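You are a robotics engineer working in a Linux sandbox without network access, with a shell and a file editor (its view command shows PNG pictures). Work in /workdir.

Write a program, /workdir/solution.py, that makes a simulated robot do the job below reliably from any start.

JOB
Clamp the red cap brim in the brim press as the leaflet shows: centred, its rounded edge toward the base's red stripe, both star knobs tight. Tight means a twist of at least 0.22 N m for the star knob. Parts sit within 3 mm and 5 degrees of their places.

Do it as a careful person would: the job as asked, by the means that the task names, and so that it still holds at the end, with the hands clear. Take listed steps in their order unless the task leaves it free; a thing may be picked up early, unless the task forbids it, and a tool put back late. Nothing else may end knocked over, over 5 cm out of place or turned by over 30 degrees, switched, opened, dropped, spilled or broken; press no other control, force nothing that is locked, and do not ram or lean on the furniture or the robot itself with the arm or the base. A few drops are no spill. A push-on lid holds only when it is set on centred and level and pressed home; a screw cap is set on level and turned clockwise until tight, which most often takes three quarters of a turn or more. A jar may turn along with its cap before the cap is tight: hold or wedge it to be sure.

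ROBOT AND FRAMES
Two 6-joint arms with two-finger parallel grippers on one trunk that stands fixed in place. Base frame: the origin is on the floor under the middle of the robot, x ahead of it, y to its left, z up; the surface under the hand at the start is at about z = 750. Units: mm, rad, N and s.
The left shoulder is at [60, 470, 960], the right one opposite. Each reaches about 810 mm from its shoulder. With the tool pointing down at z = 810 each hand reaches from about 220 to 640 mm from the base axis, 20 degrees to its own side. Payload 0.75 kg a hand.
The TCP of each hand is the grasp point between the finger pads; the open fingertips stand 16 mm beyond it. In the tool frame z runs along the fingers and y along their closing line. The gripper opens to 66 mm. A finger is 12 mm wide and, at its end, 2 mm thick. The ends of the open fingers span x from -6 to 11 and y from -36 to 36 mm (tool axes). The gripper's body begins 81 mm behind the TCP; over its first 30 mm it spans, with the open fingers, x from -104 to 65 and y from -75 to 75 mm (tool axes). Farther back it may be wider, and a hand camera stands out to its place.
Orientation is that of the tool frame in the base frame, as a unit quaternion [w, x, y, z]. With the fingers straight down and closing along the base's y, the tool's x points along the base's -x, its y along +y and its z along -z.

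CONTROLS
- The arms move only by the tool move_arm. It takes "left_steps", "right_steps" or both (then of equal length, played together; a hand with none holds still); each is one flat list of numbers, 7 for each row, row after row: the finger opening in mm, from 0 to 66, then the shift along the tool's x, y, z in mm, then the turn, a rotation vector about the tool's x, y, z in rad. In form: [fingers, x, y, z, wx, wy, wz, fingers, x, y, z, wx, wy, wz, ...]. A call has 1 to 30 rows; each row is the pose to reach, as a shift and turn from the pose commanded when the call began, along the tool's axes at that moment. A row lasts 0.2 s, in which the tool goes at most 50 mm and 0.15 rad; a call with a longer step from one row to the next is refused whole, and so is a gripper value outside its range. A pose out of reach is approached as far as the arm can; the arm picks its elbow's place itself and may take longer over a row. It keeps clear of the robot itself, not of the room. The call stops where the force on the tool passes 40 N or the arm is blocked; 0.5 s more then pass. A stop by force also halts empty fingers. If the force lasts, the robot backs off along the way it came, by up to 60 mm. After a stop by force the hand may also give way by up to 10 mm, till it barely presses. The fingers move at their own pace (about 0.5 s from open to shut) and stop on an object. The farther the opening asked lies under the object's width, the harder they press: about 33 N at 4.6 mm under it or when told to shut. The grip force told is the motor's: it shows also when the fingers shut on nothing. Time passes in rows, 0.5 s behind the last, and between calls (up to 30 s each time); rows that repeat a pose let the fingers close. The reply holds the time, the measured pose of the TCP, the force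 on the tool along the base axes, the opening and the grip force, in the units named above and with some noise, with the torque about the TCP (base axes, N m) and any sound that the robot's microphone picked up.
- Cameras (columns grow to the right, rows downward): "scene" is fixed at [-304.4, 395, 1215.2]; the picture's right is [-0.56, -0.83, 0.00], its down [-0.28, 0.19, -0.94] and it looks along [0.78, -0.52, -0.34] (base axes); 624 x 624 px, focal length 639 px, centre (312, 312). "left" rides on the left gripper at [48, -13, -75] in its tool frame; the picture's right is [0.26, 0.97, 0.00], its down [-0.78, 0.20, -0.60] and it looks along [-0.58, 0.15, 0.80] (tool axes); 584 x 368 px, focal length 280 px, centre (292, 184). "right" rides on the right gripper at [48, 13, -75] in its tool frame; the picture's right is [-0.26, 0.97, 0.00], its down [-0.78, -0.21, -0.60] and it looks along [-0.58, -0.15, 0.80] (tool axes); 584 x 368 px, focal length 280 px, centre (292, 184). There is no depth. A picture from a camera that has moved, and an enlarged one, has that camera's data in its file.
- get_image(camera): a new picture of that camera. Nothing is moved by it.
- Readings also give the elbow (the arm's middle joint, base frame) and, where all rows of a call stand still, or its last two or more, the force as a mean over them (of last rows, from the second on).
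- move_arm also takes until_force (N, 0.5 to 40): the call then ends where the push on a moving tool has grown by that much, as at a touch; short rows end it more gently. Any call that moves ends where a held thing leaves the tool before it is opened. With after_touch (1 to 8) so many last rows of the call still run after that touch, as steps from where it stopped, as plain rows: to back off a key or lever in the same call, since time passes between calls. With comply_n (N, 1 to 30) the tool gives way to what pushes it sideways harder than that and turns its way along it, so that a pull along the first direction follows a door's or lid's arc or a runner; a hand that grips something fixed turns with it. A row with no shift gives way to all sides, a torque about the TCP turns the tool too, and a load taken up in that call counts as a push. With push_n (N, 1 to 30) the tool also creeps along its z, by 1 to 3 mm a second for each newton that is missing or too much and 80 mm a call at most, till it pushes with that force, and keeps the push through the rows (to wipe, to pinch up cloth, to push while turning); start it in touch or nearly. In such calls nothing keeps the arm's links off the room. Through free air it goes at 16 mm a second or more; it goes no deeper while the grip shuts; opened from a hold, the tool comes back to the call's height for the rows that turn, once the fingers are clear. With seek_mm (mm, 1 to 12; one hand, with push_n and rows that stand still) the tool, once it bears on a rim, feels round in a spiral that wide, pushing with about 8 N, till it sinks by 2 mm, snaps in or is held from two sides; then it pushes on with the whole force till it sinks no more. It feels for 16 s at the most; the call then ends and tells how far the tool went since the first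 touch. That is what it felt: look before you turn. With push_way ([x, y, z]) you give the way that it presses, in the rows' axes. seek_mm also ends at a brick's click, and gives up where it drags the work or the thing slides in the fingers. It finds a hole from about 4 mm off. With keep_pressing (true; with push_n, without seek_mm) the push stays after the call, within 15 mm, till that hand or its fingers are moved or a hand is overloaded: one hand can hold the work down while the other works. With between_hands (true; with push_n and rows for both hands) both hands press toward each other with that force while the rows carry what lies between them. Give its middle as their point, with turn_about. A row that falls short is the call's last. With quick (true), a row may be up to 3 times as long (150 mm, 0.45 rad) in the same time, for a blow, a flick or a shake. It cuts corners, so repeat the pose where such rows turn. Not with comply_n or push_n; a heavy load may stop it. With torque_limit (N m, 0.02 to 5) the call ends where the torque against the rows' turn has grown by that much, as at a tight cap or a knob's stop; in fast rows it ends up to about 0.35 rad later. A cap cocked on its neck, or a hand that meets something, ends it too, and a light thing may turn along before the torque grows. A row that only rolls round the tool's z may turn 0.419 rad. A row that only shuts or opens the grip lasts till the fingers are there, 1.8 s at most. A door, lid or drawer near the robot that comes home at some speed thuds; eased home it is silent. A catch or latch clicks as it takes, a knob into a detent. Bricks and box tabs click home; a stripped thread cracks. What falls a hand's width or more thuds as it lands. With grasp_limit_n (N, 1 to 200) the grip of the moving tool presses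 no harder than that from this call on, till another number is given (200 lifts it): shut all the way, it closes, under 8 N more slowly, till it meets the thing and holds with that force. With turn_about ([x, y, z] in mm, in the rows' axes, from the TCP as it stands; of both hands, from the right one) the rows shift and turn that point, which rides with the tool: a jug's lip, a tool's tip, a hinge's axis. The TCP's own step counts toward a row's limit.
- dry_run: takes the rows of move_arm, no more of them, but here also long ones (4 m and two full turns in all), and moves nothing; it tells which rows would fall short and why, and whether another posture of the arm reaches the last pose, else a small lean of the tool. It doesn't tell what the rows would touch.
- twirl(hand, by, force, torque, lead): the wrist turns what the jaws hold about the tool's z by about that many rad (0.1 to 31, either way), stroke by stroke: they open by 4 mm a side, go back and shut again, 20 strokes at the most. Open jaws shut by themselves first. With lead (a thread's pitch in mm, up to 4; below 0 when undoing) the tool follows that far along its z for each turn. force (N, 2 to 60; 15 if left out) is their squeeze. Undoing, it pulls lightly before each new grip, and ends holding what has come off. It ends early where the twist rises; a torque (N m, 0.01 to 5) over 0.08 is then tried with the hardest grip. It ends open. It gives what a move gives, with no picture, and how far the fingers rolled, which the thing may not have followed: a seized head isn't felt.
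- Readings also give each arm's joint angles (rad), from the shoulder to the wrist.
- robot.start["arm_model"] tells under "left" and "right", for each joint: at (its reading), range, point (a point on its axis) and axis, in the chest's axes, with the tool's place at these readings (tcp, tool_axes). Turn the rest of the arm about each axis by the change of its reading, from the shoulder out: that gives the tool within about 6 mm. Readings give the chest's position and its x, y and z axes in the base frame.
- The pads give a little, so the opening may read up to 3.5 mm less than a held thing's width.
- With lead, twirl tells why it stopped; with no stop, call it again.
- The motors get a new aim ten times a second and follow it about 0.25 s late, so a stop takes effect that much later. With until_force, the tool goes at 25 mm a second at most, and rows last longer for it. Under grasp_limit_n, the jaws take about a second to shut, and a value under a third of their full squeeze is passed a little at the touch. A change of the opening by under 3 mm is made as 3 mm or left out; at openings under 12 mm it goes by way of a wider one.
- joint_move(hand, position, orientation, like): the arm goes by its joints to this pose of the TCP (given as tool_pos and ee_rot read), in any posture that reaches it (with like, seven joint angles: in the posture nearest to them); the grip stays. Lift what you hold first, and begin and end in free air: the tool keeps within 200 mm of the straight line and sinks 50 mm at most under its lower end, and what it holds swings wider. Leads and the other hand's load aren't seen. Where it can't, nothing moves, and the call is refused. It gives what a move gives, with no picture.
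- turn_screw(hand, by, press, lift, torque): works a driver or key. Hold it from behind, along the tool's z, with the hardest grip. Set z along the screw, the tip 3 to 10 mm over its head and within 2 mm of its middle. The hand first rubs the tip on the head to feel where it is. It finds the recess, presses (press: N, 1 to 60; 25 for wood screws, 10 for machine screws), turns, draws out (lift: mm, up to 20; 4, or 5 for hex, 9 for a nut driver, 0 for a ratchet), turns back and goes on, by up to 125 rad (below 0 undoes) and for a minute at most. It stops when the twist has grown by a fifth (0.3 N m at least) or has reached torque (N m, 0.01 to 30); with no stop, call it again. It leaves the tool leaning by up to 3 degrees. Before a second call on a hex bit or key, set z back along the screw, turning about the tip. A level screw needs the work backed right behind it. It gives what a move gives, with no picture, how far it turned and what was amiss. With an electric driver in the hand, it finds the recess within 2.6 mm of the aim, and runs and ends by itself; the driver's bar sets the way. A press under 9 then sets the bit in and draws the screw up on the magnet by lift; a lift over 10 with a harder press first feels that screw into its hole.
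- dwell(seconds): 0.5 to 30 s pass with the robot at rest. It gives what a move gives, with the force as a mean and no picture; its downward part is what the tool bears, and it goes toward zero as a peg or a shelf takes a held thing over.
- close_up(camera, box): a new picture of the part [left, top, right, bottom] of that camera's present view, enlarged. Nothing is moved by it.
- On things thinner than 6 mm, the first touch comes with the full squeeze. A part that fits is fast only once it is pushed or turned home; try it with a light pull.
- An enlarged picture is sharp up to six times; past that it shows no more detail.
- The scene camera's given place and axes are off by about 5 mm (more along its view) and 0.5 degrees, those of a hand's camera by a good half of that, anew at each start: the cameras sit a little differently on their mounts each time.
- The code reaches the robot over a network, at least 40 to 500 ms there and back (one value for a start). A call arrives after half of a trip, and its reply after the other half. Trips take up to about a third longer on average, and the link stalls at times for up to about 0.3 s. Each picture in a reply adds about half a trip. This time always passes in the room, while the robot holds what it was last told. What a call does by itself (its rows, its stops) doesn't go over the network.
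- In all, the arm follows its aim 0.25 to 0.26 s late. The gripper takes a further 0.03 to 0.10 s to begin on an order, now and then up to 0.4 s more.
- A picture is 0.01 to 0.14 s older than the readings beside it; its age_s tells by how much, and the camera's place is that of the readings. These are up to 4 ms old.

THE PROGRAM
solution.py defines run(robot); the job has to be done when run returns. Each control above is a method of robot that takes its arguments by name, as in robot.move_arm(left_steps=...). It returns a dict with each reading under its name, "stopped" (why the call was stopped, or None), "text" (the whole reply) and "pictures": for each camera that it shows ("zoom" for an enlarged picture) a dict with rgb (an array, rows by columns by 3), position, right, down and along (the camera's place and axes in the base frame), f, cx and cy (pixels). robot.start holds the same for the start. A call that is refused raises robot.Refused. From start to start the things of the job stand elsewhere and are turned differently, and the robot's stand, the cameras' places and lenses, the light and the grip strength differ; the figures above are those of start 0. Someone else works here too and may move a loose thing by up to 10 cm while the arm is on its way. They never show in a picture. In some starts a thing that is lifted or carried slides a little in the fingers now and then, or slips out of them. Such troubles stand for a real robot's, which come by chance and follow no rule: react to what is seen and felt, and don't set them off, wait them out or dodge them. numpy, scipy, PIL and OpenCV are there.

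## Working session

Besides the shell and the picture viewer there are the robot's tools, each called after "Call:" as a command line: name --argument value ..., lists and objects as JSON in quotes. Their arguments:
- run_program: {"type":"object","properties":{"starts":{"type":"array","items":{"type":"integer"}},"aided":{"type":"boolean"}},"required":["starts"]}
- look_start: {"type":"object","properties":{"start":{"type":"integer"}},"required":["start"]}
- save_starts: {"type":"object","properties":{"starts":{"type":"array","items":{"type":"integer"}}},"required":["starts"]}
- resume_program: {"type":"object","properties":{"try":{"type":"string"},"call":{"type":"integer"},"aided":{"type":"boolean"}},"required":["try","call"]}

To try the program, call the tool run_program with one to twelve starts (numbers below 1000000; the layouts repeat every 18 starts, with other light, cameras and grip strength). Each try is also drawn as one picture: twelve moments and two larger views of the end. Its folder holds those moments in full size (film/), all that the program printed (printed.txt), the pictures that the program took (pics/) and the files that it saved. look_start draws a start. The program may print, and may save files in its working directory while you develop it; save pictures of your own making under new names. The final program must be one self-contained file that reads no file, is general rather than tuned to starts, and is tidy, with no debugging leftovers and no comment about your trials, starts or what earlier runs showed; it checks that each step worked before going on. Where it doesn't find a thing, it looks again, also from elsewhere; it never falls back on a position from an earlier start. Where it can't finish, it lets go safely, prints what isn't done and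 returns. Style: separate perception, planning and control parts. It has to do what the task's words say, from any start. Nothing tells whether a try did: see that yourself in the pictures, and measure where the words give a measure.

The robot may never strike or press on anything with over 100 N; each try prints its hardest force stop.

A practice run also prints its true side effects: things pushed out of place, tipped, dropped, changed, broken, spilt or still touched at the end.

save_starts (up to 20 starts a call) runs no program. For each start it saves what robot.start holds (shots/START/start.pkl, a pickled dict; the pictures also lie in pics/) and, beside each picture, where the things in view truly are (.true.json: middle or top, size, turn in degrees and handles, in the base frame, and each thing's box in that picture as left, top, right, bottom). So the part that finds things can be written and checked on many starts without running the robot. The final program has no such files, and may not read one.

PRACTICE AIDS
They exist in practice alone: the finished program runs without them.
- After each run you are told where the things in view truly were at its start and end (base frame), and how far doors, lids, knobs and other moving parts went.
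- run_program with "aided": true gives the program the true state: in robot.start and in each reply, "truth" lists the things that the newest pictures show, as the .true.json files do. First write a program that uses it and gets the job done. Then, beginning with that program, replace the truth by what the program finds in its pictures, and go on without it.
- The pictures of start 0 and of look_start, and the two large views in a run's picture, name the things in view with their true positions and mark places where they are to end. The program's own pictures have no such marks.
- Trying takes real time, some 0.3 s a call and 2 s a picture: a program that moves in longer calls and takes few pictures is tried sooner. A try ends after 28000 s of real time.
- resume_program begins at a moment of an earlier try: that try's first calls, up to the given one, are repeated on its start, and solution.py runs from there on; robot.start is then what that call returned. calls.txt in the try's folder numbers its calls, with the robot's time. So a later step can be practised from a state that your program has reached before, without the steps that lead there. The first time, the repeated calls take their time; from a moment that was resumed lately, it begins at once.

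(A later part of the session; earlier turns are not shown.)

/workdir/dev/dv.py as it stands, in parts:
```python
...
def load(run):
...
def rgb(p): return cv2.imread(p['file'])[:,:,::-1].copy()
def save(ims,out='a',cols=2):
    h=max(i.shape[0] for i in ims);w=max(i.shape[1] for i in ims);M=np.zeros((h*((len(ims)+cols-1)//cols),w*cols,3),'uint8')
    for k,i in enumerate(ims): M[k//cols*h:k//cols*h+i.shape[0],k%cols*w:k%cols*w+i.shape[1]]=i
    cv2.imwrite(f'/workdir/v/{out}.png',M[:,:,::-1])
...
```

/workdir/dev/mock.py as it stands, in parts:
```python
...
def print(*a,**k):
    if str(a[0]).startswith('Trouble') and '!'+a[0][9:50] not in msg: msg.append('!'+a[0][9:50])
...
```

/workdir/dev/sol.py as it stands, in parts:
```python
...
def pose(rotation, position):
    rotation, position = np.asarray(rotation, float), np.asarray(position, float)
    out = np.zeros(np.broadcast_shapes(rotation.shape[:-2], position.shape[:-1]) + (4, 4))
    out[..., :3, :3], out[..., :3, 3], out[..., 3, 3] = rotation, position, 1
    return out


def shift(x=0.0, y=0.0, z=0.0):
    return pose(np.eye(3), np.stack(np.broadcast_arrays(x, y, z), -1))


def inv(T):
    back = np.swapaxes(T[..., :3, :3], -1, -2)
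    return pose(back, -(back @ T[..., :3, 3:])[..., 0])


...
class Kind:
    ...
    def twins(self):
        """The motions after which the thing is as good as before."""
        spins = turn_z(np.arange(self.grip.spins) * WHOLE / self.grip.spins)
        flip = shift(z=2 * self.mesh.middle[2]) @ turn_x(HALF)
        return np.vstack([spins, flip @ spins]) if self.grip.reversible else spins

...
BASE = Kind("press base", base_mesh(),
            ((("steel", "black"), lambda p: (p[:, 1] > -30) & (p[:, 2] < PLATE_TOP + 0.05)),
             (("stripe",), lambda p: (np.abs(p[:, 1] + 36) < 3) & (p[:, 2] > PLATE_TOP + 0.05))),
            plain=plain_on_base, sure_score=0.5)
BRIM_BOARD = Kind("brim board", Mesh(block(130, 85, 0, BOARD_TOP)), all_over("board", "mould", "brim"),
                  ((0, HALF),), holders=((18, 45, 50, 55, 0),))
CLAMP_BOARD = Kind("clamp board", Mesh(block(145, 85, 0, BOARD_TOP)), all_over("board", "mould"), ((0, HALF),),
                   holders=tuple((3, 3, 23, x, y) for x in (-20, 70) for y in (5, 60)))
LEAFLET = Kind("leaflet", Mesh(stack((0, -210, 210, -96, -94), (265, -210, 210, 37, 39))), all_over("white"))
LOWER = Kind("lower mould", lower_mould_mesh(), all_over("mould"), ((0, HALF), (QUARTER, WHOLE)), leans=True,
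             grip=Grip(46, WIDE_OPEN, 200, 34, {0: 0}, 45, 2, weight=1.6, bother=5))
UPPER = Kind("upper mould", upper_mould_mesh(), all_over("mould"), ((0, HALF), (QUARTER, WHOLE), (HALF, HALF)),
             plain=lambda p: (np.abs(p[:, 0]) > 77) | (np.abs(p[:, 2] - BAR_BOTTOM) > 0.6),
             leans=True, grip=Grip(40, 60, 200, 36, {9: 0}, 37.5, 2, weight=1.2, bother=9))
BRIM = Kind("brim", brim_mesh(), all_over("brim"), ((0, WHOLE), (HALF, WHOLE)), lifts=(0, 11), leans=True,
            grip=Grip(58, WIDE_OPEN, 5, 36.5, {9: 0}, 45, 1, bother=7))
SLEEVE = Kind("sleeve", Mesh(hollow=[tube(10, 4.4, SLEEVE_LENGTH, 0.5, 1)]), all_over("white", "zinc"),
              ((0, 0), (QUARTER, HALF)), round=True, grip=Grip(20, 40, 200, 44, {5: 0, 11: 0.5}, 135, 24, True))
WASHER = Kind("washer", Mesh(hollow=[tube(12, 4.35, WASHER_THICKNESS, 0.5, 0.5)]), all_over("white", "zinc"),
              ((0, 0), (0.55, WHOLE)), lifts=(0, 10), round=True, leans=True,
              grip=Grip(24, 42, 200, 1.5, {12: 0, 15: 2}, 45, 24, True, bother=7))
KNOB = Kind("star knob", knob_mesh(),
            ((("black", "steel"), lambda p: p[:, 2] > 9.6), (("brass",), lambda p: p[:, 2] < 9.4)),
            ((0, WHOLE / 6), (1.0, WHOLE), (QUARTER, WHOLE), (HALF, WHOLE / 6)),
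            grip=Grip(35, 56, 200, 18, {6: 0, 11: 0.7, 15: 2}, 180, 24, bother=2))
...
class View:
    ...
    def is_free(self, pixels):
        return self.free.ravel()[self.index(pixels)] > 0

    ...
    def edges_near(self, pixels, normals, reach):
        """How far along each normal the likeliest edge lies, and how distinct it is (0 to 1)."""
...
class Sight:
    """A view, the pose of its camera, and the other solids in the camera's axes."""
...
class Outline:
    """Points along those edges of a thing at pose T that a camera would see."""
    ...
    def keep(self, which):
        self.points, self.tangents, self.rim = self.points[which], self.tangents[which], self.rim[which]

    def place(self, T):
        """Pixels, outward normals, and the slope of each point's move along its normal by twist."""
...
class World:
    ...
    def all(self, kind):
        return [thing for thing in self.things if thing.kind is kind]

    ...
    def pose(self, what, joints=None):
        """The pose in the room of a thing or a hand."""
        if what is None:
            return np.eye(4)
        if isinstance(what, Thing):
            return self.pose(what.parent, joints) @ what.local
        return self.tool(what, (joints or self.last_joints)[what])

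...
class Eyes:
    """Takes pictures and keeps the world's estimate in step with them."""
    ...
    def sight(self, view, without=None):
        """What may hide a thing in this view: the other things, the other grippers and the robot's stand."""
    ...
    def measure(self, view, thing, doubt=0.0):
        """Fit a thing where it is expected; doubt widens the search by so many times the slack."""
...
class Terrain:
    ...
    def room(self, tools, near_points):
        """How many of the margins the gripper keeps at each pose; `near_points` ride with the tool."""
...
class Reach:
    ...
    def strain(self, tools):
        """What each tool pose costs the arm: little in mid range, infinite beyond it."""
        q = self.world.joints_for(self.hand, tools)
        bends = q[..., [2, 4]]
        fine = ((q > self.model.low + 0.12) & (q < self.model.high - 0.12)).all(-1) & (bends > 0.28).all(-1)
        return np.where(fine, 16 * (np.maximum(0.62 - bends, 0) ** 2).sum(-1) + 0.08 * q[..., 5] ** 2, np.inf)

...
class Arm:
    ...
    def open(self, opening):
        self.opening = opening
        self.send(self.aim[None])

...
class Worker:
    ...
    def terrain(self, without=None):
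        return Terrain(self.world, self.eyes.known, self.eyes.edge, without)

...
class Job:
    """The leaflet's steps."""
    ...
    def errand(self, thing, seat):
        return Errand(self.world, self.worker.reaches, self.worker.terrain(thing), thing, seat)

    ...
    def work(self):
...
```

View /workdir/v/b.png

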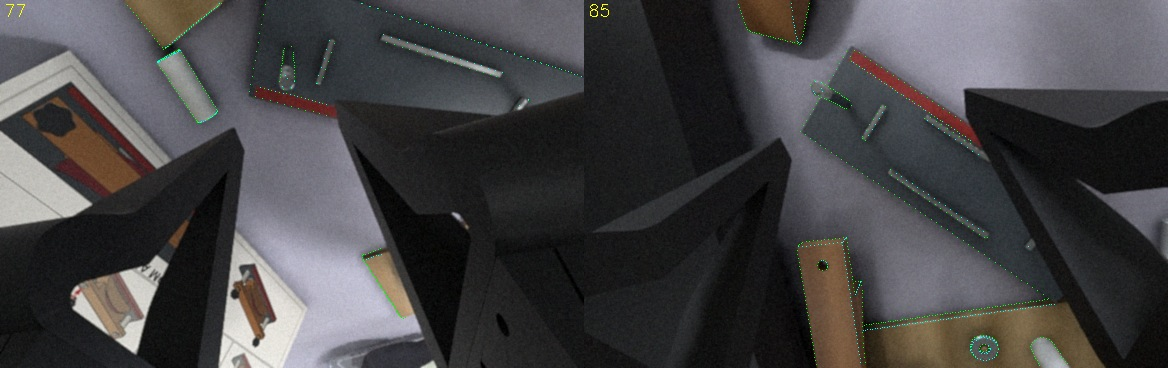

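View /workdir/v/a.png

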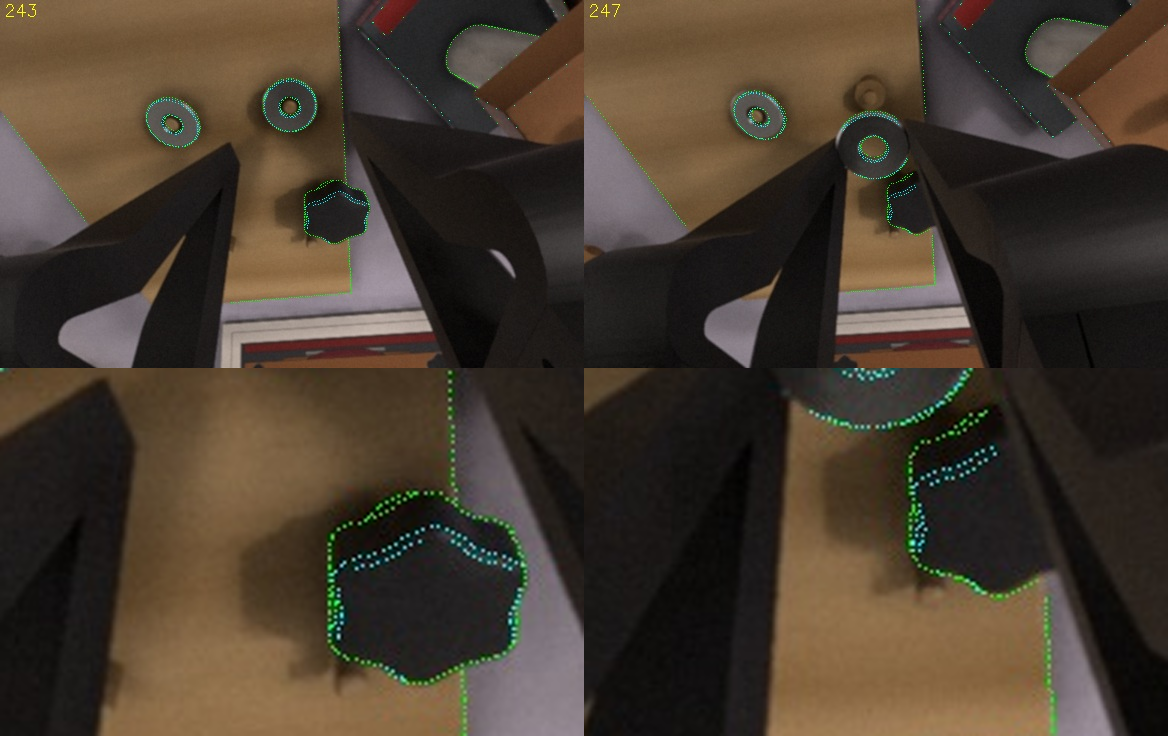

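```bash
cd /workdir; cat src/30_vision.py; cat src/35_world.py | sed -n 1,195p
```

```text
# ======================================================================================
# Perception: pictures
# ======================================================================================

OPPONENT = np.array([[1 / 3, 1 / 3, 1 / 3], [1.2, -1.2, 0], [0.6, 0.6, -1.2]], np.float32)


class View:
    """A picture, with the readings of both arms when it was taken."""

    def __init__(self, camera, picture, joints, openings):
        self.camera, self.joints, self.openings = camera, joints, openings
        self.rgb = np.asarray(picture["rgb"])
        self.f = picture["f"]
        self.centre = np.array([picture["cx"], picture["cy"]]) - 0.5
        self.size = np.array(self.rgb.shape[1::-1])
        self.table = np.zeros(3)
        self.mask(())

    def project(self, points):
        return points[..., :2] / np.maximum(points[..., 2:], 1) * self.f + self.centre

    def may_show(self, mesh, T):
        """Whether a solid at this pose in the camera's axes is in or near the picture."""
        points = carry(T, mesh.vertices)
        pixels = self.project(points[points[:, 2] > 15])
        return len(pixels) > 0 and (pixels.max(0) > 0).all() and (pixels.min(0) < self.size).all()

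    def uncovered(self, solids):
        """The pixels off the border that none of these (mesh, pose in the camera's axes) cover."""
        free = np.ones(self.rgb.shape[:2], np.uint8)
        for mesh, T in solids:
            corners = carry(T, mesh.vertices)[mesh.faces]
            for triangle in self.project(corners[corners[..., 2].min(1) > 1]):
                cv2.fillConvexPoly(free, np.round(triangle).astype(np.int32), 0)
        return cv2.erode(free, np.ones((5, 5), np.uint8), borderValue=0)

    def mask(self, solids):
        self.free, self.maps = self.uncovered(solids), {}

    def index(self, pixels, level=0):
        """Flat indices of the nearest pixels in the picture shrunk by `level` halvings."""
        width, height = self.size >> level
        spot = ((pixels + 0.5) * ((width, height) / self.size)).astype(np.int32)
        return np.clip(spot[..., 1], 0, height - 1) * width + np.clip(spot[..., 0], 0, width - 1)

    def is_free(self, pixels):
        return self.free.ravel()[self.index(pixels)] > 0

    def shows(self, points, near):
        """How well the picture shows these points in the camera's axes; best up to the distance `near`."""
        return self.is_free(self.project(points)) * np.minimum(1, (near / norm(points)) ** 3)

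    def shrunk(self, image, level):
        return cv2.resize(image, tuple(self.size >> level), interpolation=cv2.INTER_AREA)

    @cached_property
    def tones(self):
        """Brightness and two colour differences, with about the same grain at all levels."""
        return cv2.GaussianBlur(np.sqrt(self.rgb.astype(np.float32) + 4) @ OPPONENT.T, (0, 0), 0.6)

    @cached_property
    def faint(self):
        """The step in tone that just stands out from the grain."""
        return max(0.15, 2.5 * np.median(norm(self.tones[::4, 2::4] - self.tones[::4, :-2:4])))

    def share(self, colours):
        """How likely each pixel shows one of these materials."""
        if "materials" not in self.maps:
            self.maps["materials"] = materials(self.rgb, self.table)
        return sum(self.maps["materials"][name].astype(np.float32) for name in colours)

    def rim_map(self, colours, level):
        """Per pixel, four bytes that `rim_weights` turns into the evidence for an outline."""
        if (colours, level) not in self.maps:
            gx, gy = slopes(self.shrunk(self.tones, level))
            xx, yy, xy = (gx * gx).sum(2), (gy * gy).sum(2), (gx * gy).sum(2)
            edge = np.dstack([xx - yy, 2 * xy]) / (xx + yy + 0.5 ** 2)[..., None]
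            step = -np.dstack(slopes(self.shrunk(self.share(colours), level)))
            free = self.shrunk(self.free.astype(np.float32), level) > 0.99
            free = cv2.erode(free.astype(np.uint8), np.ones((3, 3), np.uint8), borderValue=0)
            packed = np.round(np.dstack([edge, step]).clip(-1, 1) * 127) * free[..., None]
            self.maps[colours, level] = packed.astype(np.int8).reshape(-1, 4)
        return self.maps[colours, level]

    def edges_near(self, pixels, normals, reach):
        """How far along each normal the likeliest edge lies, and how distinct it is (0 to 1)."""
        half = int(np.ceil(2.5 * reach)) + 2
        steps = np.arange(-half, half + 1)
        along = normals[:, ::-1] * (1, -1)
        grid = (pixels[:, None, None] + along[:, None, None] * np.array([-1.5, 0, 1.5])[:, None, None]
                + normals[:, None, None] * steps[:, None]).astype(np.float32)
        tones = cv2.remap(self.tones, grid.reshape(len(pixels), -1, 2), None, cv2.INTER_LINEAR,
                          borderMode=cv2.BORDER_REPLICATE).reshape(len(pixels), 3, -1, 3).mean(1)
        step = norm(tones[:, 2:] - tones[:, :-2])
        before, here, after = step[:, :-2], step[:, 1:-1], step[:, 2:]
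        peak = (here >= before) & (here > after) & (here > self.faint)
        merit = peak * np.minimum(here, 2) * np.exp(-0.5 * (steps[2:-2] / reach) ** 2)
        best = np.arange(len(pixels)), merit.argmax(1)
        bend = np.minimum(before - 2 * here + after, -1e-6)
        distance = (steps[2:-2] + 0.5 * (before - after) / bend)[best]
        return distance * peak[best], peak[best] * np.minimum(here[best] / (3 * self.faint), 1)


def slopes(image):
    return cv2.Sobel(image, cv2.CV_32F, 1, 0) / 4, cv2.Sobel(image, cv2.CV_32F, 0, 1) / 4


def rim_weights(normals):
    """An outline shows as an edge across its normal, and as the end of the thing's colour."""
    x, y = normals.T
    return np.c_[x * x - y * y, 2 * x * y, x, y].astype(np.float32) / (2 * 127)


def hidden(points, solids):
    """Which points lie behind one of the solids (mesh, pose), all in the camera's axes."""
    out = np.zeros(len(points), bool)
    rays = points / points[:, 2:]
    for mesh, T in solids:
        vertices = carry(T, mesh.vertices)
        near = ~out & (points[:, 2] > vertices[:, 2].min())
        if vertices[:, 2].min() > 5:
            spread = vertices / vertices[:, 2:]
            near &= ((rays >= spread.min(0)) & (rays <= spread.max(0))).all(1)
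        if near.any():
            a, b, c = np.moveaxis(vertices[mesh.faces], 1, 0)
            sides = np.stack([np.cross(b, c), np.cross(c, a), np.cross(a, b)])
            volume = (a * sides[0]).sum(1)
            front = volume < -1e-6
            parts = (sides[:, front] / volume[front, None]) @ rays[near].T
            out[near] = ((parts.min(0) > 1e-9) & (parts.sum(0) * (points[near, 2] - 0.4) > 1)).any(0)
    return out


# ======================================================================================
# Perception: fitting a known shape to pictures
# ======================================================================================

HALO = 0.25   # pixels by which a camera may make a whole outline seem wider or narrower


@dataclass
class Sight:
    """A view, the pose of its camera, and the other solids in the camera's axes."""
    view: View
    camera: np.ndarray
    solids: list


class Outline:
    """Points along those edges of a thing at pose T that a camera would see."""

    def __init__(self, kind, T, sight, count):
        mesh, self.view, self.back = kind.mesh, sight.view, inv(sight.camera)
        seen = self.back @ T
        facing = ((inv(seen)[:3, 3] - mesh.vertices[mesh.faces[:, 0]]) * mesh.normals).sum(1) > 0
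        first, second = facing[mesh.edge_faces].T
        chosen = np.flatnonzero((first != second) | (mesh.creased & first & second))
        start, end = np.moveaxis(mesh.vertices[mesh.edges[chosen]], 1, 0)
        lengths = np.cumsum(norm(end - start))
        distance = max(norm(carry(seen, mesh.middle))[0] - mesh.radius / 2, 40)
        gap = max(2.5 * distance / self.view.f, lengths[-1] / count)
        marks = np.arange(gap / 2, lengths[-1], gap)
        on = np.searchsorted(lengths, marks)
        self.tangents = unit(end - start)[on]
        self.points = end[on] - self.tangents * (lengths[on] - marks)[:, None]
        self.rim = (first != second)[chosen][on]
        outward = mesh.normals[mesh.edge_faces[chosen][on]].sum(1)
        across = np.cross(self.points - inv(seen)[:3, 3], self.tangents)
        self.tangents *= np.where((across * outward).sum(1) < 0, -1, 1)[:, None]
        self.keep((carry(seen, self.points)[:, 2] > 15) & kind.plain(self.points))
        self.keep(~hidden(carry(seen, self.points), [(mesh, seen)] + sight.solids))
        self.place(T)

    def keep(self, which):
        self.points, self.tangents, self.rim = self.points[which], self.tangents[which], self.rim[which]

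    def place(self, T):
        """Pixels, outward normals, and the slope of each point's move along its normal by twist."""
        seen = self.back @ T
        points = carry(seen, self.points)
        across = np.cross(points, self.tangents @ seen[:3, :3].T)
        across /= np.maximum(norm(across[:, :2]), 1e-9)[:, None]
        self.pixels, self.normals = self.view.project(points), across[:, :2]
        self.scale = self.view.f / np.maximum(points[:, 2], 1)
        slope = across * self.scale[:, None] @ seen[:3, :3]
        self.slopes = np.c_[slope, np.cross(self.points, slope)]

    def evidence(self, colours, poses, level):
        """For each of many poses, the summed evidence for the rim."""
        pixels = self.view.project(carry((self.back @ poses).astype(np.float32),
                                         self.points[self.rim].astype(np.float32)))
        found = self.view.rim_map(colours, level)[self.view.index(pixels, level)]
        return found.reshape(len(poses), -1) @ rim_weights(self.normals[self.rim]).ravel()


@dataclass
class Fit:
    """A fitted pose. A twist x from it costs x'Hx / 2 - g'x, with H information and g pull."""
    pose: np.ndarray
    information: np.ndarray = field(default_factory=lambda: np.zeros((6, 6)))
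    pull: np.ndarray = field(default_factory=lambda: np.zeros(6))
    points: int = 0        # points of the rim in view
    match: float = 0.0     # the share of them that lie on an edge

    @property
    def good(self):
        return self.points >= 20 and self.match >= 0.55


def search(kind, sights, T, spread):
    """The pose whose rim best agrees with the pictures, among those the covariance allows."""
    outlines = [Outline(kind, T, sight, 260) for sight in sights]
    outlines = [outline for outline in outlines if outline.rim.sum() > 5]
    if not outlines:
        return T
    slopes = np.vstack([outline.slopes[outline.rim] for outline in outlines])
    root = np.linalg.cholesky(spread)
    motion = (slopes @ root).T @ (slopes @ root) / len(slopes)
    blur = np.sqrt(np.trace(motion))
    if blur < 1.0:
        return T
    extent = max(np.ptp(outline.pixels, axis=0).min() for outline in outlines)
    top = int(np.clip(np.log2(min(blur / 2, extent / 7) + 1e-9), 0, 3))
    draw = np.random.default_rng(0).standard_normal
    trials = np.vstack([np.zeros(6), draw((int(np.clip(100 * (blur / 2 ** top) ** 2, 200, 3000)), 6))])
    for level in np.repeat(np.arange(top, -1, -1), 2):
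        poses = T @ nudge(trials @ root.T)
        merit = sum(outline.evidence(kind.colours, poses, level) for outline in outlines)
        best = trials[np.argsort(0.5 * (trials ** 2).sum(1) - 150 * merit / len(slopes))[:20]]
        jitter = np.linalg.cholesky(np.linalg.inv(4 * np.eye(6) + motion / (0.45 * 2 ** level) ** 2))
        trials = np.vstack([best, np.repeat(best, 15, 0) + draw((300, 6)) @ jitter.T])
    return T @ nudge(root @ best[0])


def fit(kind, sights, guess, spread):
    """Fit a thing's edges to the pictures, from a guess with this covariance of twist."""
    T = search(kind, sights, guess, spread)
    stiffness = np.linalg.inv(spread)
    for reach in (2.0, 1.5, 1.2, 1.0, 1.0):
        if reach in (2.0, 1.2):
            outlines = [Outline(kind, T, sight, 700) for sight in sights]
            for outline in outlines:
                outline.keep(outline.view.is_free(outline.pixels))
        result, matched = Fit(T), 0
        for outline in (outline for outline in outlines if len(outline.points)):
            outline.place(T)
            slack = max(1.0, 0.25 * np.median(outline.scale))
            miss, clear = outline.view.edges_near(outline.pixels, outline.normals, reach * slack)
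            weight = clear * np.where(outline.rim, 1, 0.5) / (1 + (miss / (0.6 * reach * slack)) ** 2) ** 2
            weight /= (0.4 * slack) ** 2 * max(1, weight.sum() / 25)
            terms = np.c_[outline.slopes, miss, outline.rim]
            sums = terms.T @ (terms * weight[:, None])
            sums -= np.outer(sums[7], sums[7]) / (sums[7, 7] + HALO ** -2)
            result.information += sums[:6, :6]
            result.pull += sums[:6, 6]
            result.points += outline.rim.sum()
            matched += (outline.rim & (clear > 0) & (np.abs(miss) < 0.9 * slack)).sum()
        result.match = matched / max(result.points, 1)
        if kind.round:
            result.information[5] = result.information[:, 5] = result.pull[5] = 0
        T = T @ nudge(np.linalg.solve(result.information + stiffness,
                                      result.pull - stiffness @ offset(guess, T)))
    return result


def colour_match(kind, sights, T):
    """How well the visible surface of a thing at pose T shows the colours it should."""
    points, normals = kind.surface
    agreed, counted = np.zeros((2, len(kind.coats)))
    for sight in sights:
        seen = inv(sight.camera) @ T
        spots = carry(seen, points)
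        pixels = sight.view.project(spots)
        facing = -(unit(spots) * (normals @ seen[:3, :3].T)).sum(1)
        weights = np.where(facing > 0.2, facing, 0) * sight.view.is_free(pixels)
        weights[weights > 0] *= ~hidden(spots[weights > 0], [(kind.mesh, seen)] + sight.solids)
        for i, (colours, where) in enumerate(kind.coats):
            share = sight.view.share(colours).ravel()[sight.view.index(pixels)]
            agreed[i] += (weights * share)[where(points)].sum()
            counted[i] += weights[where(points)].sum()
    return (agreed / np.maximum(counted, 1e-9)) @ np.sqrt(counted) / max(np.sqrt(counted).sum(), 1e-9)


# ======================================================================================
# Perception: searching the table for a kind of thing by its colours
# ======================================================================================

class Grid:
    """Square cells over a part of the table; maps on it are indexed [x, y]."""

    def __init__(self, low, high, cell):
        self.low, self.cell = np.array(low, float), cell
        self.shape = tuple(((high - self.low) // cell).astype(int) + 1)

    def index(self, points):
        cells = np.nan_to_num(np.round((points[..., :2] - self.low) / self.cell)).astype(int)
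        return np.clip(cells[..., 0], 0, self.shape[0] - 1), np.clip(cells[..., 1], 0, self.shape[1] - 1)

    def point(self, i, j):
        return self.low + self.cell * np.stack([i, j], -1)

    def sample(self, sight, image, height):
        """A picture's values at the cells raised to this height; zero behind the camera."""
        view = sight.view
        lens = np.array([[view.f, 0, view.centre[0]], [0, view.f, view.centre[1]], [0, 0, 1]])
        cells = np.array([[0, self.cell, self.low[0]], [self.cell, 0, self.low[1]], [0, 0, height], [0, 0, 1]])
        mapping = lens @ inv(sight.camera)[:3] @ cells
        i, j = np.ogrid[:self.shape[0], :self.shape[1]]
        ahead = mapping[2, 0] * j + mapping[2, 1] * i + mapping[2, 2] > 20
        return ahead * cv2.warpPerspective(image, mapping, self.shape[::-1],
                                           flags=cv2.INTER_LINEAR | cv2.WARP_INVERSE_MAP)


def disc(radius):
    return cv2.getStructuringElement(cv2.MORPH_ELLIPSE, (2 * int(radius) + 1,) * 2)


class ColourVolume:
    """For layers of cells above the table, how much of a colour all pictures show there."""
    LAYER = 7.0

    def __init__(self, sights, grid):
        self.sights, self.grid, self.layers, self.shares = sights, grid, {}, {}

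    def layer(self, colours, number):
        if (colours, number) not in self.layers:
            if colours not in self.shares:
                self.shares[colours] = [s.view.free * (s.view.share(colours) if colours else np.float32(1))
                                        for s in self.sights]
            total = sum(self.grid.sample(sight, share, TABLE + number * self.LAYER)
                        for sight, share in zip(self.sights, self.shares[colours]))
            self.layers[colours, number] = total / (self.layer((), number) + 0.3) if colours else total
        return self.layers[colours, number]

    def mean(self, colours, points):
        """For each cell, the mean share at these points taken relative to it."""
        total = np.zeros(self.grid.shape, np.float32)
        for x, y, z in points:
            i, j = int(round(x / self.grid.cell)), int(round(y / self.grid.cell))
            values = self.layer(colours, int(round((z - TABLE) / self.LAYER)))
            target = total[max(-i, 0):max(len(total) - i, 0), max(-j, 0):max(total.shape[1] - j, 0)]
            target += values[max(i, 0):, max(j, 0):][:target.shape[0], :target.shape[1]]
        return total / len(points)

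    def proposals(self, kind, count, allowed=True, floor=None):
        """Likely (score, roll, yaw, x, y) of a kind: its colours inside, and not around it."""
        points, normals = kind.surface
        out = []
        for roll, period in kind.rests:
            T = kind.resting(roll, 0, 0, 0, floor or TABLE + (BOARD_TOP + kind.lifts[-1]) / 2)
            upward = (normals @ T[:3, :3].T)[:, 2] > -0.5
            patches = [(colours, carry(T, points[where(points) & upward])) for colours, where in kind.coats]
            patches = [(colours, spots[::len(spots) // 24 + 1]) for colours, spots in patches if len(spots)]
            corners = carry(T, kind.mesh.vertices)
            rays = turn_z(np.arange(16) * WHOLE / 16 + 0.2)[:, :3, 0]
            reach = ((np.abs(corners[:, :2]).max(0) + 9) / np.abs(rays[:, :2])).min(1)
            around = rays * reach[:, None] + Z * corners[:, 2].mean()
            yaws = np.arange(0, max(period, 0.01), np.clip(7 / kind.mesh.radius, 0.1, WHOLE / 12))
            scores = np.array([np.mean([self.mean(colours, carry(turn, spots)) for colours, spots in patches], 0)
                               - 0.6 * self.mean(kind.colours, carry(turn, around)) for turn in turn_z(yaws)])
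            best = scores.max(0) * allowed
            peaks = np.argwhere((best == ndimage.maximum_filter(best, 7)) & (best > 0.08))
            out += [(best[i, j], roll, yaws[scores[:, i, j].argmax()], *self.grid.point(i, j)) for i, j in peaks]
        return sorted(out, reverse=True)[:count]


# ======================================================================================
# Perception: one estimate of where the things, the hands and the cameras truly are
# ======================================================================================

@dataclass(eq=False)
class Thing:
    """A thing, with its pose in its parent: the room (None), a hand or another thing."""
    kind: Kind
    parent: object
    local: np.ndarray
    slot: slice = None
    prior: tuple = None


def spread_of(kind, T, across, up, tilt, yaw):
    """The covariance of twist for these deviations, in the parent's axes about the middle."""
    about = adjoint(inv(T) @ shift(*carry(T, kind.mesh.middle)[0]))
    return about @ np.diag(np.square([across, across, up, tilt, tilt, yaw])) @ about.T


class World:
    """An iterated Kalman filter over the things' poses and the errors of arms and cameras.

    An arm's errors are the pose of its stand, joint offsets, flex under its own weight,
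    the camera's mount, and a slack that is renewed as the arm moves.
    """

    ARM_ERRORS = {"stand": [4, 4, 4, 0.012, 0.012, 0.001], "joints": [0.035] * 6,
                  "flex": [1e-6, 0.015, 0.015, 0.006, 0.006, 1e-6], "slack": [0.001] * 6,
                  "mount": [2.7, 2.7, 4.5, 0.006, 0.006, 0.006]}
    SCENE_ERROR = [5, 5, 9, 0.009, 0.009, 0.009]
    SIGHTING_ERROR = np.diag(np.square([0.1] * 3 + [0.0005] * 3))

    def __init__(self, start):
        self.arms = {hand: Kinematics(start, hand) for hand in HANDS}
        errors = {(hand, name): size for hand in HANDS for name, size in self.ARM_ERRORS.items()}
        errors["scene", "mount"] = self.SCENE_ERROR
        self.slots = {key: slice(6 * i, 6 * i + 6) for i, key in enumerate(errors)}
        self.sizes = np.concatenate(list(errors.values()))
        self.cov = np.diag(self.sizes ** 2)
        self.errors = np.zeros(len(self.cov))
        self.mounts = {name: camera_pose(picture) for name, picture in start["pictures"].items()}
        for hand in HANDS:
            self.mounts[hand] = inv(self.arms[hand].start_tool) @ self.mounts[hand]
        self.last_joints = {hand: self.arms[hand].read(start) for hand in HANDS}
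        self.things = []

    def all(self, kind):
        return [thing for thing in self.things if thing.kind is kind]

    # ---- poses

    def error(self, *key):
        return self.errors[self.slots[key]]

    def stand(self, hand):
        at = shift(*self.arms[hand].shoulder)
        return at @ nudge(self.error(hand, "stand")) @ inv(at)

    def bend(self, hand, q):
        """How far the true joint angles lie from those read."""
        return (self.error(hand, "joints") + self.error(hand, "slack")
                + self.error(hand, "flex") * self.arms[hand].loads(q))

    def tool(self, hand, q):
        """The true tool poses for these joint readings."""
        return self.stand(hand) @ self.arms[hand].tool(q + self.bend(hand, q))

    def joints_for(self, hand, T):
        """The joint readings for these true tool poses; NaN beyond the reach."""
        q = self.arms[hand].solve(inv(self.stand(hand)) @ T)
        return q - self.bend(hand, q - self.error(hand, "joints"))

    def mount(self, camera):
        return self.mounts[camera] @ nudge(self.error(camera, "mount"))

    def pose(self, what, joints=None):
        """The pose in the room of a thing or a hand."""
        if what is None:
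            return np.eye(4)
        if isinstance(what, Thing):
            return self.pose(what.parent, joints) @ what.local
        return self.tool(what, (joints or self.last_joints)[what])

    def camera(self, view):
        return self.pose(view.camera if view.camera in HANDS else None, view.joints) @ self.mount(view.camera)

    def motion(self, what, joints):
        """How each entry of the state moves a thing or a hand, as twists in the room."""
        if isinstance(what, Thing):
            out = self.motion(what.parent, joints)
            if what.slot:
                out[:, what.slot] = adjoint(self.pose(what, joints))
            return out
        out = np.zeros((6, len(self.cov)))
        if what in HANDS:
            arm, q = self.arms[what], joints[what]
            screws = adjoint(self.stand(what)) @ arm.screws(q + self.bend(what, q))
            out[:, self.slots[what, "stand"]] = adjoint(shift(*arm.shoulder))
            out[:, self.slots[what, "joints"]] = out[:, self.slots[what, "slack"]] = screws
            out[:, self.slots[what, "flex"]] = screws * arm.loads(q)
        return out

    def relative(self, view, thing):
        """A thing's pose in a camera, and how the state moves it there (in the thing's axes)."""
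        T, camera = self.pose(thing, view.joints), self.camera(view)
        motion = self.motion(thing, view.joints) - self.motion(view.camera, view.joints)
        motion[:, self.slots[view.camera, "mount"]] -= adjoint(camera)
        return inv(camera) @ T, adjoint(inv(T)) @ motion

    # ---- changes

    def add(self, kind, local, spread, parent=None):
        thing = Thing(kind, parent, local, slice(len(self.cov), len(self.cov) + 6))
        self.cov = np.pad(self.cov, (0, 6))
        self.things.append(thing)
        self.put(thing, parent, local, spread)
        return thing

    def put(self, thing, parent, local, spread):
        """Forget what was known of a thing's pose and take this instead."""
        thing.parent, thing.local, thing.prior = parent, local, (local, spread)
        self.cov[thing.slot] = self.cov[:, thing.slot] = 0
        self.cov[thing.slot, thing.slot] = spread

    def redefine(self, thing, twin):
        """Take other axes for a thing that looks the same in them."""
        thing.local = thing.local @ twin
        self.cov[thing.slot] = adjoint(inv(twin)) @ self.cov[thing.slot]
        self.cov[:, thing.slot] = self.cov[:, thing.slot] @ adjoint(inv(twin)).T

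    def loosen(self, thing, spread):
        self.cov[thing.slot, thing.slot] += spread

    def follow(self, joints):
        """Take new joint readings; the farther an arm went, the less of its slack remains."""
        for hand in HANDS:
            kept = np.exp(-norm(joints[hand] - self.last_joints[hand]) / 0.4)
            slot = self.slots[hand, "slack"]
            self.errors[slot] *= kept
            self.cov[slot] *= kept
            self.cov[:, slot] *= kept
            self.cov[slot, slot] += (1 - kept ** 2) * np.diag(np.square(self.ARM_ERRORS["slack"]))
        self.last_joints = dict(joints)

    def correct(self, step):
        self.errors += step[:len(self.errors)]
        for thing in self.things:
            thing.local = thing.local @ nudge(step[thing.slot])

    def absorb(self, view, thing, found):
        """Update the state with a fit whose pose is in the camera's axes."""
        total = np.zeros(len(self.cov))
        for _ in range(3):
            T, slope = self.relative(view, thing)
            lever = self.cov @ slope.T
            gain = np.linalg.inv(np.eye(6) + found.information @ (slope @ lever + self.SIGHTING_ERROR))
            step = lever @ gain @ (found.pull - found.information @ (offset(found.pose, T) - slope @ total))
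            self.correct(step - total)
            total = step
        self.cov -= lever @ gain @ found.information @ lever.T
        self.cov = (self.cov + self.cov.T) / 2

    def slack_in(self, slope):
        """The covariance of a sighting's twist that no lasting error of the arms explains."""
        columns = [slope[:, self.slots[hand, "slack"]] * self.ARM_ERRORS["slack"] for hand in HANDS]
        return sum(part @ part.T for part in columns) + self.SIGHTING_ERROR

    def adjust(self, sightings, tolerances):
        """Solve afresh from the priors and many (view, thing, fit); odd ones lose their weight."""
        count = len(self.errors)
        for tolerance in tolerances:
            information, pull = np.zeros_like(self.cov), np.zeros(len(self.cov))
            information[:count, :count], pull[:count] = np.diag(self.sizes ** -2), -self.errors / self.sizes ** 2
            for thing in self.things:
                stiffness = information[thing.slot, thing.slot] = np.linalg.inv(thing.prior[1])
                pull[thing.slot] = -stiffness @ offset(thing.prior[0], thing.local)
            for view, thing, found in sightings:
                T, slope = self.relative(view, thing)
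                gain = np.linalg.inv(np.eye(6) + found.information @ self.slack_in(slope) * tolerance ** 2)
                for hand in HANDS:
                    slope[:, self.slots[hand, "slack"]] = 0
                miss = offset(found.pose, T)
                gain *= found.match ** 2 / (1 + miss @ gain @ found.information @ miss / 12)
                information += slope.T @ gain @ found.information @ slope
                pull += slope.T @ gain @ (found.pull - found.information @ miss)
            self.cov = np.linalg.inv(information)
            self.correct(self.cov @ pull)


def camera_pose(picture):
    axes = [picture["right"], picture["down"], picture["along"]]
    return pose(square_up(np.transpose(axes)), picture["position"])
```

```bash
cd /workdir; cat dev/dv.py | head -60; cat dev/raw.py; ls runs/024_start69/ck*; cat dev/log.py; sed -n 1,131p src/20_shapes.py | grep -n -A22 "def base_mesh"
```

```text
"""dev helpers"""
from sol import *
import pickle,glob,json,os,sys,time
np.set_printoptions(precision=2,suppress=True,linewidth=220)
def load(run):
    run=run if run[0]=='/' else '/workdir/runs/'+run
    log=pickle.load(open(run+'/log.pkl','rb'))
    fs=sorted([f for f in glob.glob(run+'/pics/*.png') if not f.split('/')[-1].startswith('000_')],key=lambda f:int(f.split('/')[-1].split('_')[0]))
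    k=0
    for c,p in log[0][2]['pictures'].items(): p['file']=run+f'/pics/000_{c}.png'
    for e in log[1:]:
        for c,p in e[2]['pictures'].items(): p['file']=fs[k]; k+=1
    return log
def rgb(p): return cv2.imread(p['file'])[:,:,::-1].copy()
def save(ims,out='a',cols=2):
    h=max(i.shape[0] for i in ims);w=max(i.shape[1] for i in ims);M=np.zeros((h*((len(ims)+cols-1)//cols),w*cols,3),'uint8')
    for k,i in enumerate(ims): M[k//cols*h:k//cols*h+i.shape[0],k%cols*w:k%cols*w+i.shape[1]]=i
    cv2.imwrite(f'/workdir/v/{out}.png',M[:,:,::-1])
NAMES={'press base':BASE,'brim board':BRIM_BOARD,'clamp board':CLAMP_BOARD,'lower mould':LOWER,'upper mould':UPPER,'cap brim':BRIM,'stop sleeve':SLEEVE,'washer':WASHER,'star knob':KNOB,'brim press leaflet':LEAFLET}
SURVEYS=[f'009_start{i}' for i in range(18,27)]+[f'010_start{i}' for i in range(27,36)]
def truth_of(log):
    out=[]
    for e in log:
        for t in e[2].get('truth',[]):
            if 'yaw' in t and not any(o['name']==t['name'] and norm(np.subtract(o['centre'],t['centre']))<15 for o in out): out.append(t)
    return out
def truth_pose(t):
    k=NAMES[t['name']];yaw=np.radians(t['yaw'])+{BRIM_BOARD:np.pi/2,CLAMP_BOARD:np.pi/2,KNOB:np.pi/6}.get(k,0)
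    if t['tilt'] not in(0,180): return None
    return k.resting(np.radians(t['tilt']),yaw,*t['centre'][:2],t['foot_top_z'][0])
def views_of(log,eyes):
    last=log[0][2];out=[]
    for i,e in enumerate(log):
        r=e[2]
        if 'left_opening' in r: last=r
        if i and e[0] in('get_image','close_up'):
            p=list(r['pictures'].values())[0];v=eyes.view_of(e[1]['camera'],dict(p,rgb=rgb(p)),last);v.i=i;v.file=p['file'];out.append(v)
    return out
def overlay(eyes,v,scale=1,gain=1.5,things=None):
    im=cv2.resize(np.clip(v.rgb*gain,0,255).astype('uint8'),None,fx=scale,fy=scale,interpolation=cv2.INTER_CUBIC)
    for t in things or eyes.world.things:
        o=Outline(t.kind,eyes.world.pose(t,v.joints),eyes.sight(v,t),1500)
        ok=v.is_free(o.pixels)
        for (x,y),r in zip((o.pixels[ok]+.5)*scale,o.rim[ok]): im[int(y),int(x)]=(0,255,0) if r else (0,255,255)
    return im
"""python raw.py RUN n[:x,y,zoom] ... : raw pictures by call number -> v/a.png"""
from dv import *
log=load(glob.glob('/workdir/runs/'+sys.argv[1])[0]);ims=[]
for n in sys.argv[2:]:
    im=rgb(list(log[int(n.split(':')[0])][2]['pictures'].values())[0]);im=(255*(im/np.quantile(im,.98)).clip(0,1)**.8).astype('uint8')
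    if ':' in n:
        x,y,s=map(int,n.split(':')[1].split(','));w,h=584//s,368//s;x=min(max(x-w//2,0),584-w);y=min(max(y-h//2,0),368-h);im=im[y:y+h,x:x+w]
    ims.append(cv2.resize(im,(584,368),interpolation=cv2.INTER_CUBIC))
save(ims,cols=2 if len(ims)<5 else 3)
runs/024_start69/ck_40_place_base.pkl
import pickle as _pickle, time as _time
class Log:
    def __init__(s,robot):
        s.r=robot;s.start=robot.start;s.Refused=robot.Refused;s.log=[('start',{},s.strip(robot.start),None)];s.tag=None
    def strip(s,r):
        r=dict(r);r['pictures']={k:{a:b for a,b in p.items() if a!='rgb'} for k,p in r['pictures'].items()};return r
    def __getattr__(s,n):
        def f(**k):
            try: r=getattr(s.r,n)(**k)
            except s.Refused as e:
                s.log.append((n,k,{'refused':str(e),'pictures':{}},s.tag)); raise
            s.log.append((n,k,s.strip(r),s.tag)); return r
        return f
    def save(s): _pickle.dump(s.log,open('log.pkl','wb'))
83:def base_mesh():
84-    lofts = [block(135, 42, 0, PLATE_TOP), block(130, 4.5, PLATE_TOP, PLATE_TOP + 0.1, y=-36)]
85-    for side in (-1, 1):
86-        lofts += [lathe([(3.8, PLATE_TOP), (3.9, STUD_TOP - 1), (2.9, STUD_TOP)], 20, x=side * STUD_X),
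87-                  block(50, 1.9, PLATE_TOP, PLATE_TOP + 4.5, y=side * 26.8),
88-                  block(1.9, 16, PLATE_TOP, PLATE_TOP + 4.5, x=side * 83.5)]
89-    return Mesh(*lofts)
90-
91-
92-def lower_mould_mesh():
93-    x = 95 * np.sin(np.linspace(-1, 1, 25) * np.arcsin(79.6 / 95))
94-    return Mesh(ribbon(x, 23, 0, np.sqrt(95 ** 2 - x ** 2) - 45))
95-
96-
97-def upper_mould_mesh():
98-    x = np.linspace(-69.7, 69.7, 19)
99-    arch = np.r_[0, np.sqrt(98 ** 2 - x ** 2) - 68.9, 0]
100-    holes = [lathe([(4.7, BAR_TOP - 0.05), (4.7, BAR_TOP + 0.02)], 20, x=side * STUD_X) for side in (-1, 1)]
101-    return Mesh(block(130, 20, BAR_BOTTOM, BAR_TOP),
102-                ribbon(np.r_[-77.2, x, 77.2], 20.05, arch, BAR_BOTTOM + 0.5), *holes)
103-
104-
105-def brim_mesh():
```

```bash
cd /workdir/dev; cat > rp.py <<'EOF'
"""replay(run, until): the job as it stood when call `until` was about to be made (logged replies, from the last checkpoint)"""
from dv import *
import sol
KINDS={k.name:k for k in (BASE,BRIM_BOARD,CLAMP_BOARD,LEAFLET,LOWER,UPPER,BRIM,SLEEVE,WASHER,KNOB)}
class Halt(BaseException): pass
class Replay:
    class Refused(Exception): pass
    def __init__(s,log,i,until): s.log,s.i,s.until=log,i,until;s.start=s.reply(0)
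    def reply(s,i):
        r=dict(s.log[i][2]);r['pictures']={c:dict(p,rgb=rgb(p)) for c,p in r['pictures'].items()};return r
    def __getattr__(s,n):
        def f(**k):
            s.i+=1
            if s.i>=s.until or s.i>=len(s.log): raise Halt
            if s.log[s.i][0]!=n: print('DIVERGED at',s.i,n,s.log[s.i][0]);raise Halt
            if 'refused' in s.log[s.i][2]: raise s.Refused(s.log[s.i][2]['refused'])
            return s.reply(s.i)
        return f
_look=Eyes.look
def look(s,c):
    v=_look(s,c);v.n=s.link.robot.i;VIEWS[v.n]=v;return v
Eyes.look=look;VIEWS={}
def checkpoint(run,n,until=10**6):
    run=glob.glob('/workdir/runs/'+run)[0];log=load(run)
    cks={int(f.split('ck_')[1].split('_')[0]):f for f in sorted(glob.glob(run+'/ck_*'),reverse=True)};k=max([k for k in cks if k<=n],default=0)
    robot=Replay(log,k,until)
    if not k: return Job(robot),''
    class U(pickle.Unpickler):
        def persistent_load(s,i): return robot if i=='robot' else getattr(sol,i[4:]) if i[:4]=='cls:' else KINDS.get(i)
    return U(open(cks[k],'rb')).load(),cks[k]
def replay(run,until,n=None):
    job,f=checkpoint(run,until-1 if n is None else n,until)
    if f: job.survey=lambda:None
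    if f and 'place_base' not in f:
        first=[True];pb=job.place_base
        job.place_base=lambda:(first.pop() if first else pb())
    try: job.work()
    except Halt: pass
    return job
def fit_picture(eyes,v,t,scale=2):
    """matched rim points green, unmatched red"""
    f=eyes.measure(v,t);o=Outline(t.kind,f.pose,Sight(v,np.eye(4),eyes.sight(v,t).solids),700);o.keep(v.is_free(o.pixels));o.place(f.pose)
    slack=max(1,.25*np.median(o.scale));miss,clear=v.edges_near(o.pixels,o.normals,slack)
    im=cv2.resize((255*(v.rgb/np.quantile(v.rgb,.98)).clip(0,1)**.8).astype('uint8'),None,fx=scale,fy=scale,interpolation=cv2.INTER_CUBIC)
    for p,r,m,c in zip((o.pixels+.5)*scale,o.rim,miss,clear):
        if r: cv2.circle(im,(int(p[0]),int(p[1])),1,(255,0,0) if c==0 else (0,255,0) if abs(m)<.9*slack else (255,255,0) if m>0 else (0,120,255),-1)
    print(t.kind.name,f.points,round(f.match,2),'faint',v.faint);return im
EOF
cat > t1.py <<'EOF'
from rp import *
job=replay('024_start69',78)
save([fit_picture(job.eyes,VIEWS[77],job.base)],cols=1)
job=replay('024_start70',248)
w=[t for t in job.world.all(WASHER) if t.parent][0];print(w.parent,w.local,np.sqrt(np.diag(job.world.cov)[w.slot]))
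seat=job.seats[5];e=job.errand(w,seat);T=shift(z=seat.drop+1)@job.world.pose(seat.parent)@seat.local
for z in(0,2,4):
    tools=shift(z=z)@T@WASHER.twins@inv(w.local);print(e.terrain.room(tools,e.fingers),job.worker.reaches['right'].strain(tools))
EOF
OMP_NUM_THREADS=1 python t1.py 2>&1 | tail -22
```

```text
Trouble: the press base is not where it should be.
press base 165 0.49 faint 0.50794244
   miss washer [ 65.  -45.5 -64. ] [-0.6  0.7 -6.7]
Trouble: the washer cannot be set down as it is held.
right [[-1.    0.01  0.02  5.38]
 [ 0.01  1.   -0.02  0.13]
 [-0.02 -0.02 -1.    9.36]
 [ 0.    0.    0.    1.  ]] [0.26 0.14 0.47 0.01 0.01 0.02]
[0 0 0 0 0 0 0 0 0 0 0 0 0 0 0 0 0 0 0 0 0 0 0 0 0 0 0 0 0 0 0 0 0 0 0 0 0 0 0 0 0 0 0 0 0 0 0 0] [0.23 0.17 0.11 0.07 0.04 0.01 0.   0.   0.01 0.03 0.06 0.1  0.16 0.22 0.3  0.38 0.49 0.6   inf  inf 0.6  0.49 0.39 0.31  inf  inf  inf  inf  inf  inf  inf  inf  inf  inf  inf  inf  inf  inf  inf  inf  inf  inf  inf
  inf  inf  inf  inf  inf]
[1 1 1 1 1 1 1 1 1 1 1 1 1 1 1 1 1 1 1 1 1 1 1 1 0 0 0 0 0 0 0 0 0 0 0 0 0 0 0 0 0 0 0 0 0 0 0 0] [0.23 0.17 0.11 0.07 0.04 0.01 0.   0.   0.01 0.03 0.06 0.1  0.16 0.22 0.3  0.38 0.49 0.6   inf  inf 0.6  0.49 0.39 0.31  inf  inf  inf  inf  inf  inf  inf  inf  inf  inf  inf  inf  inf  inf  inf  inf  inf  inf  inf
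  inf  inf  inf  inf  inf]
[2 2 2 2 2 2 2 2 2 2 2 2 2 2 2 2 2 2 2 2 2 2 2 2 0 0 0 0 0 0 0 0 0 0 0 0 0 0 0 0 0 0 0 0 0 0 0 0] [0.23 0.17 0.11 0.07 0.04 0.01 0.   0.   0.01 0.03 0.06 0.1  0.16 0.22 0.3  0.38 0.49 0.6   inf  inf 0.6  0.49 0.39 0.31  inf  inf  inf  inf  inf  inf  inf  inf  inf  inf  inf  inf  inf  inf  inf  inf  inf  inf  inf
  inf  inf  inf  inf  inf]
```

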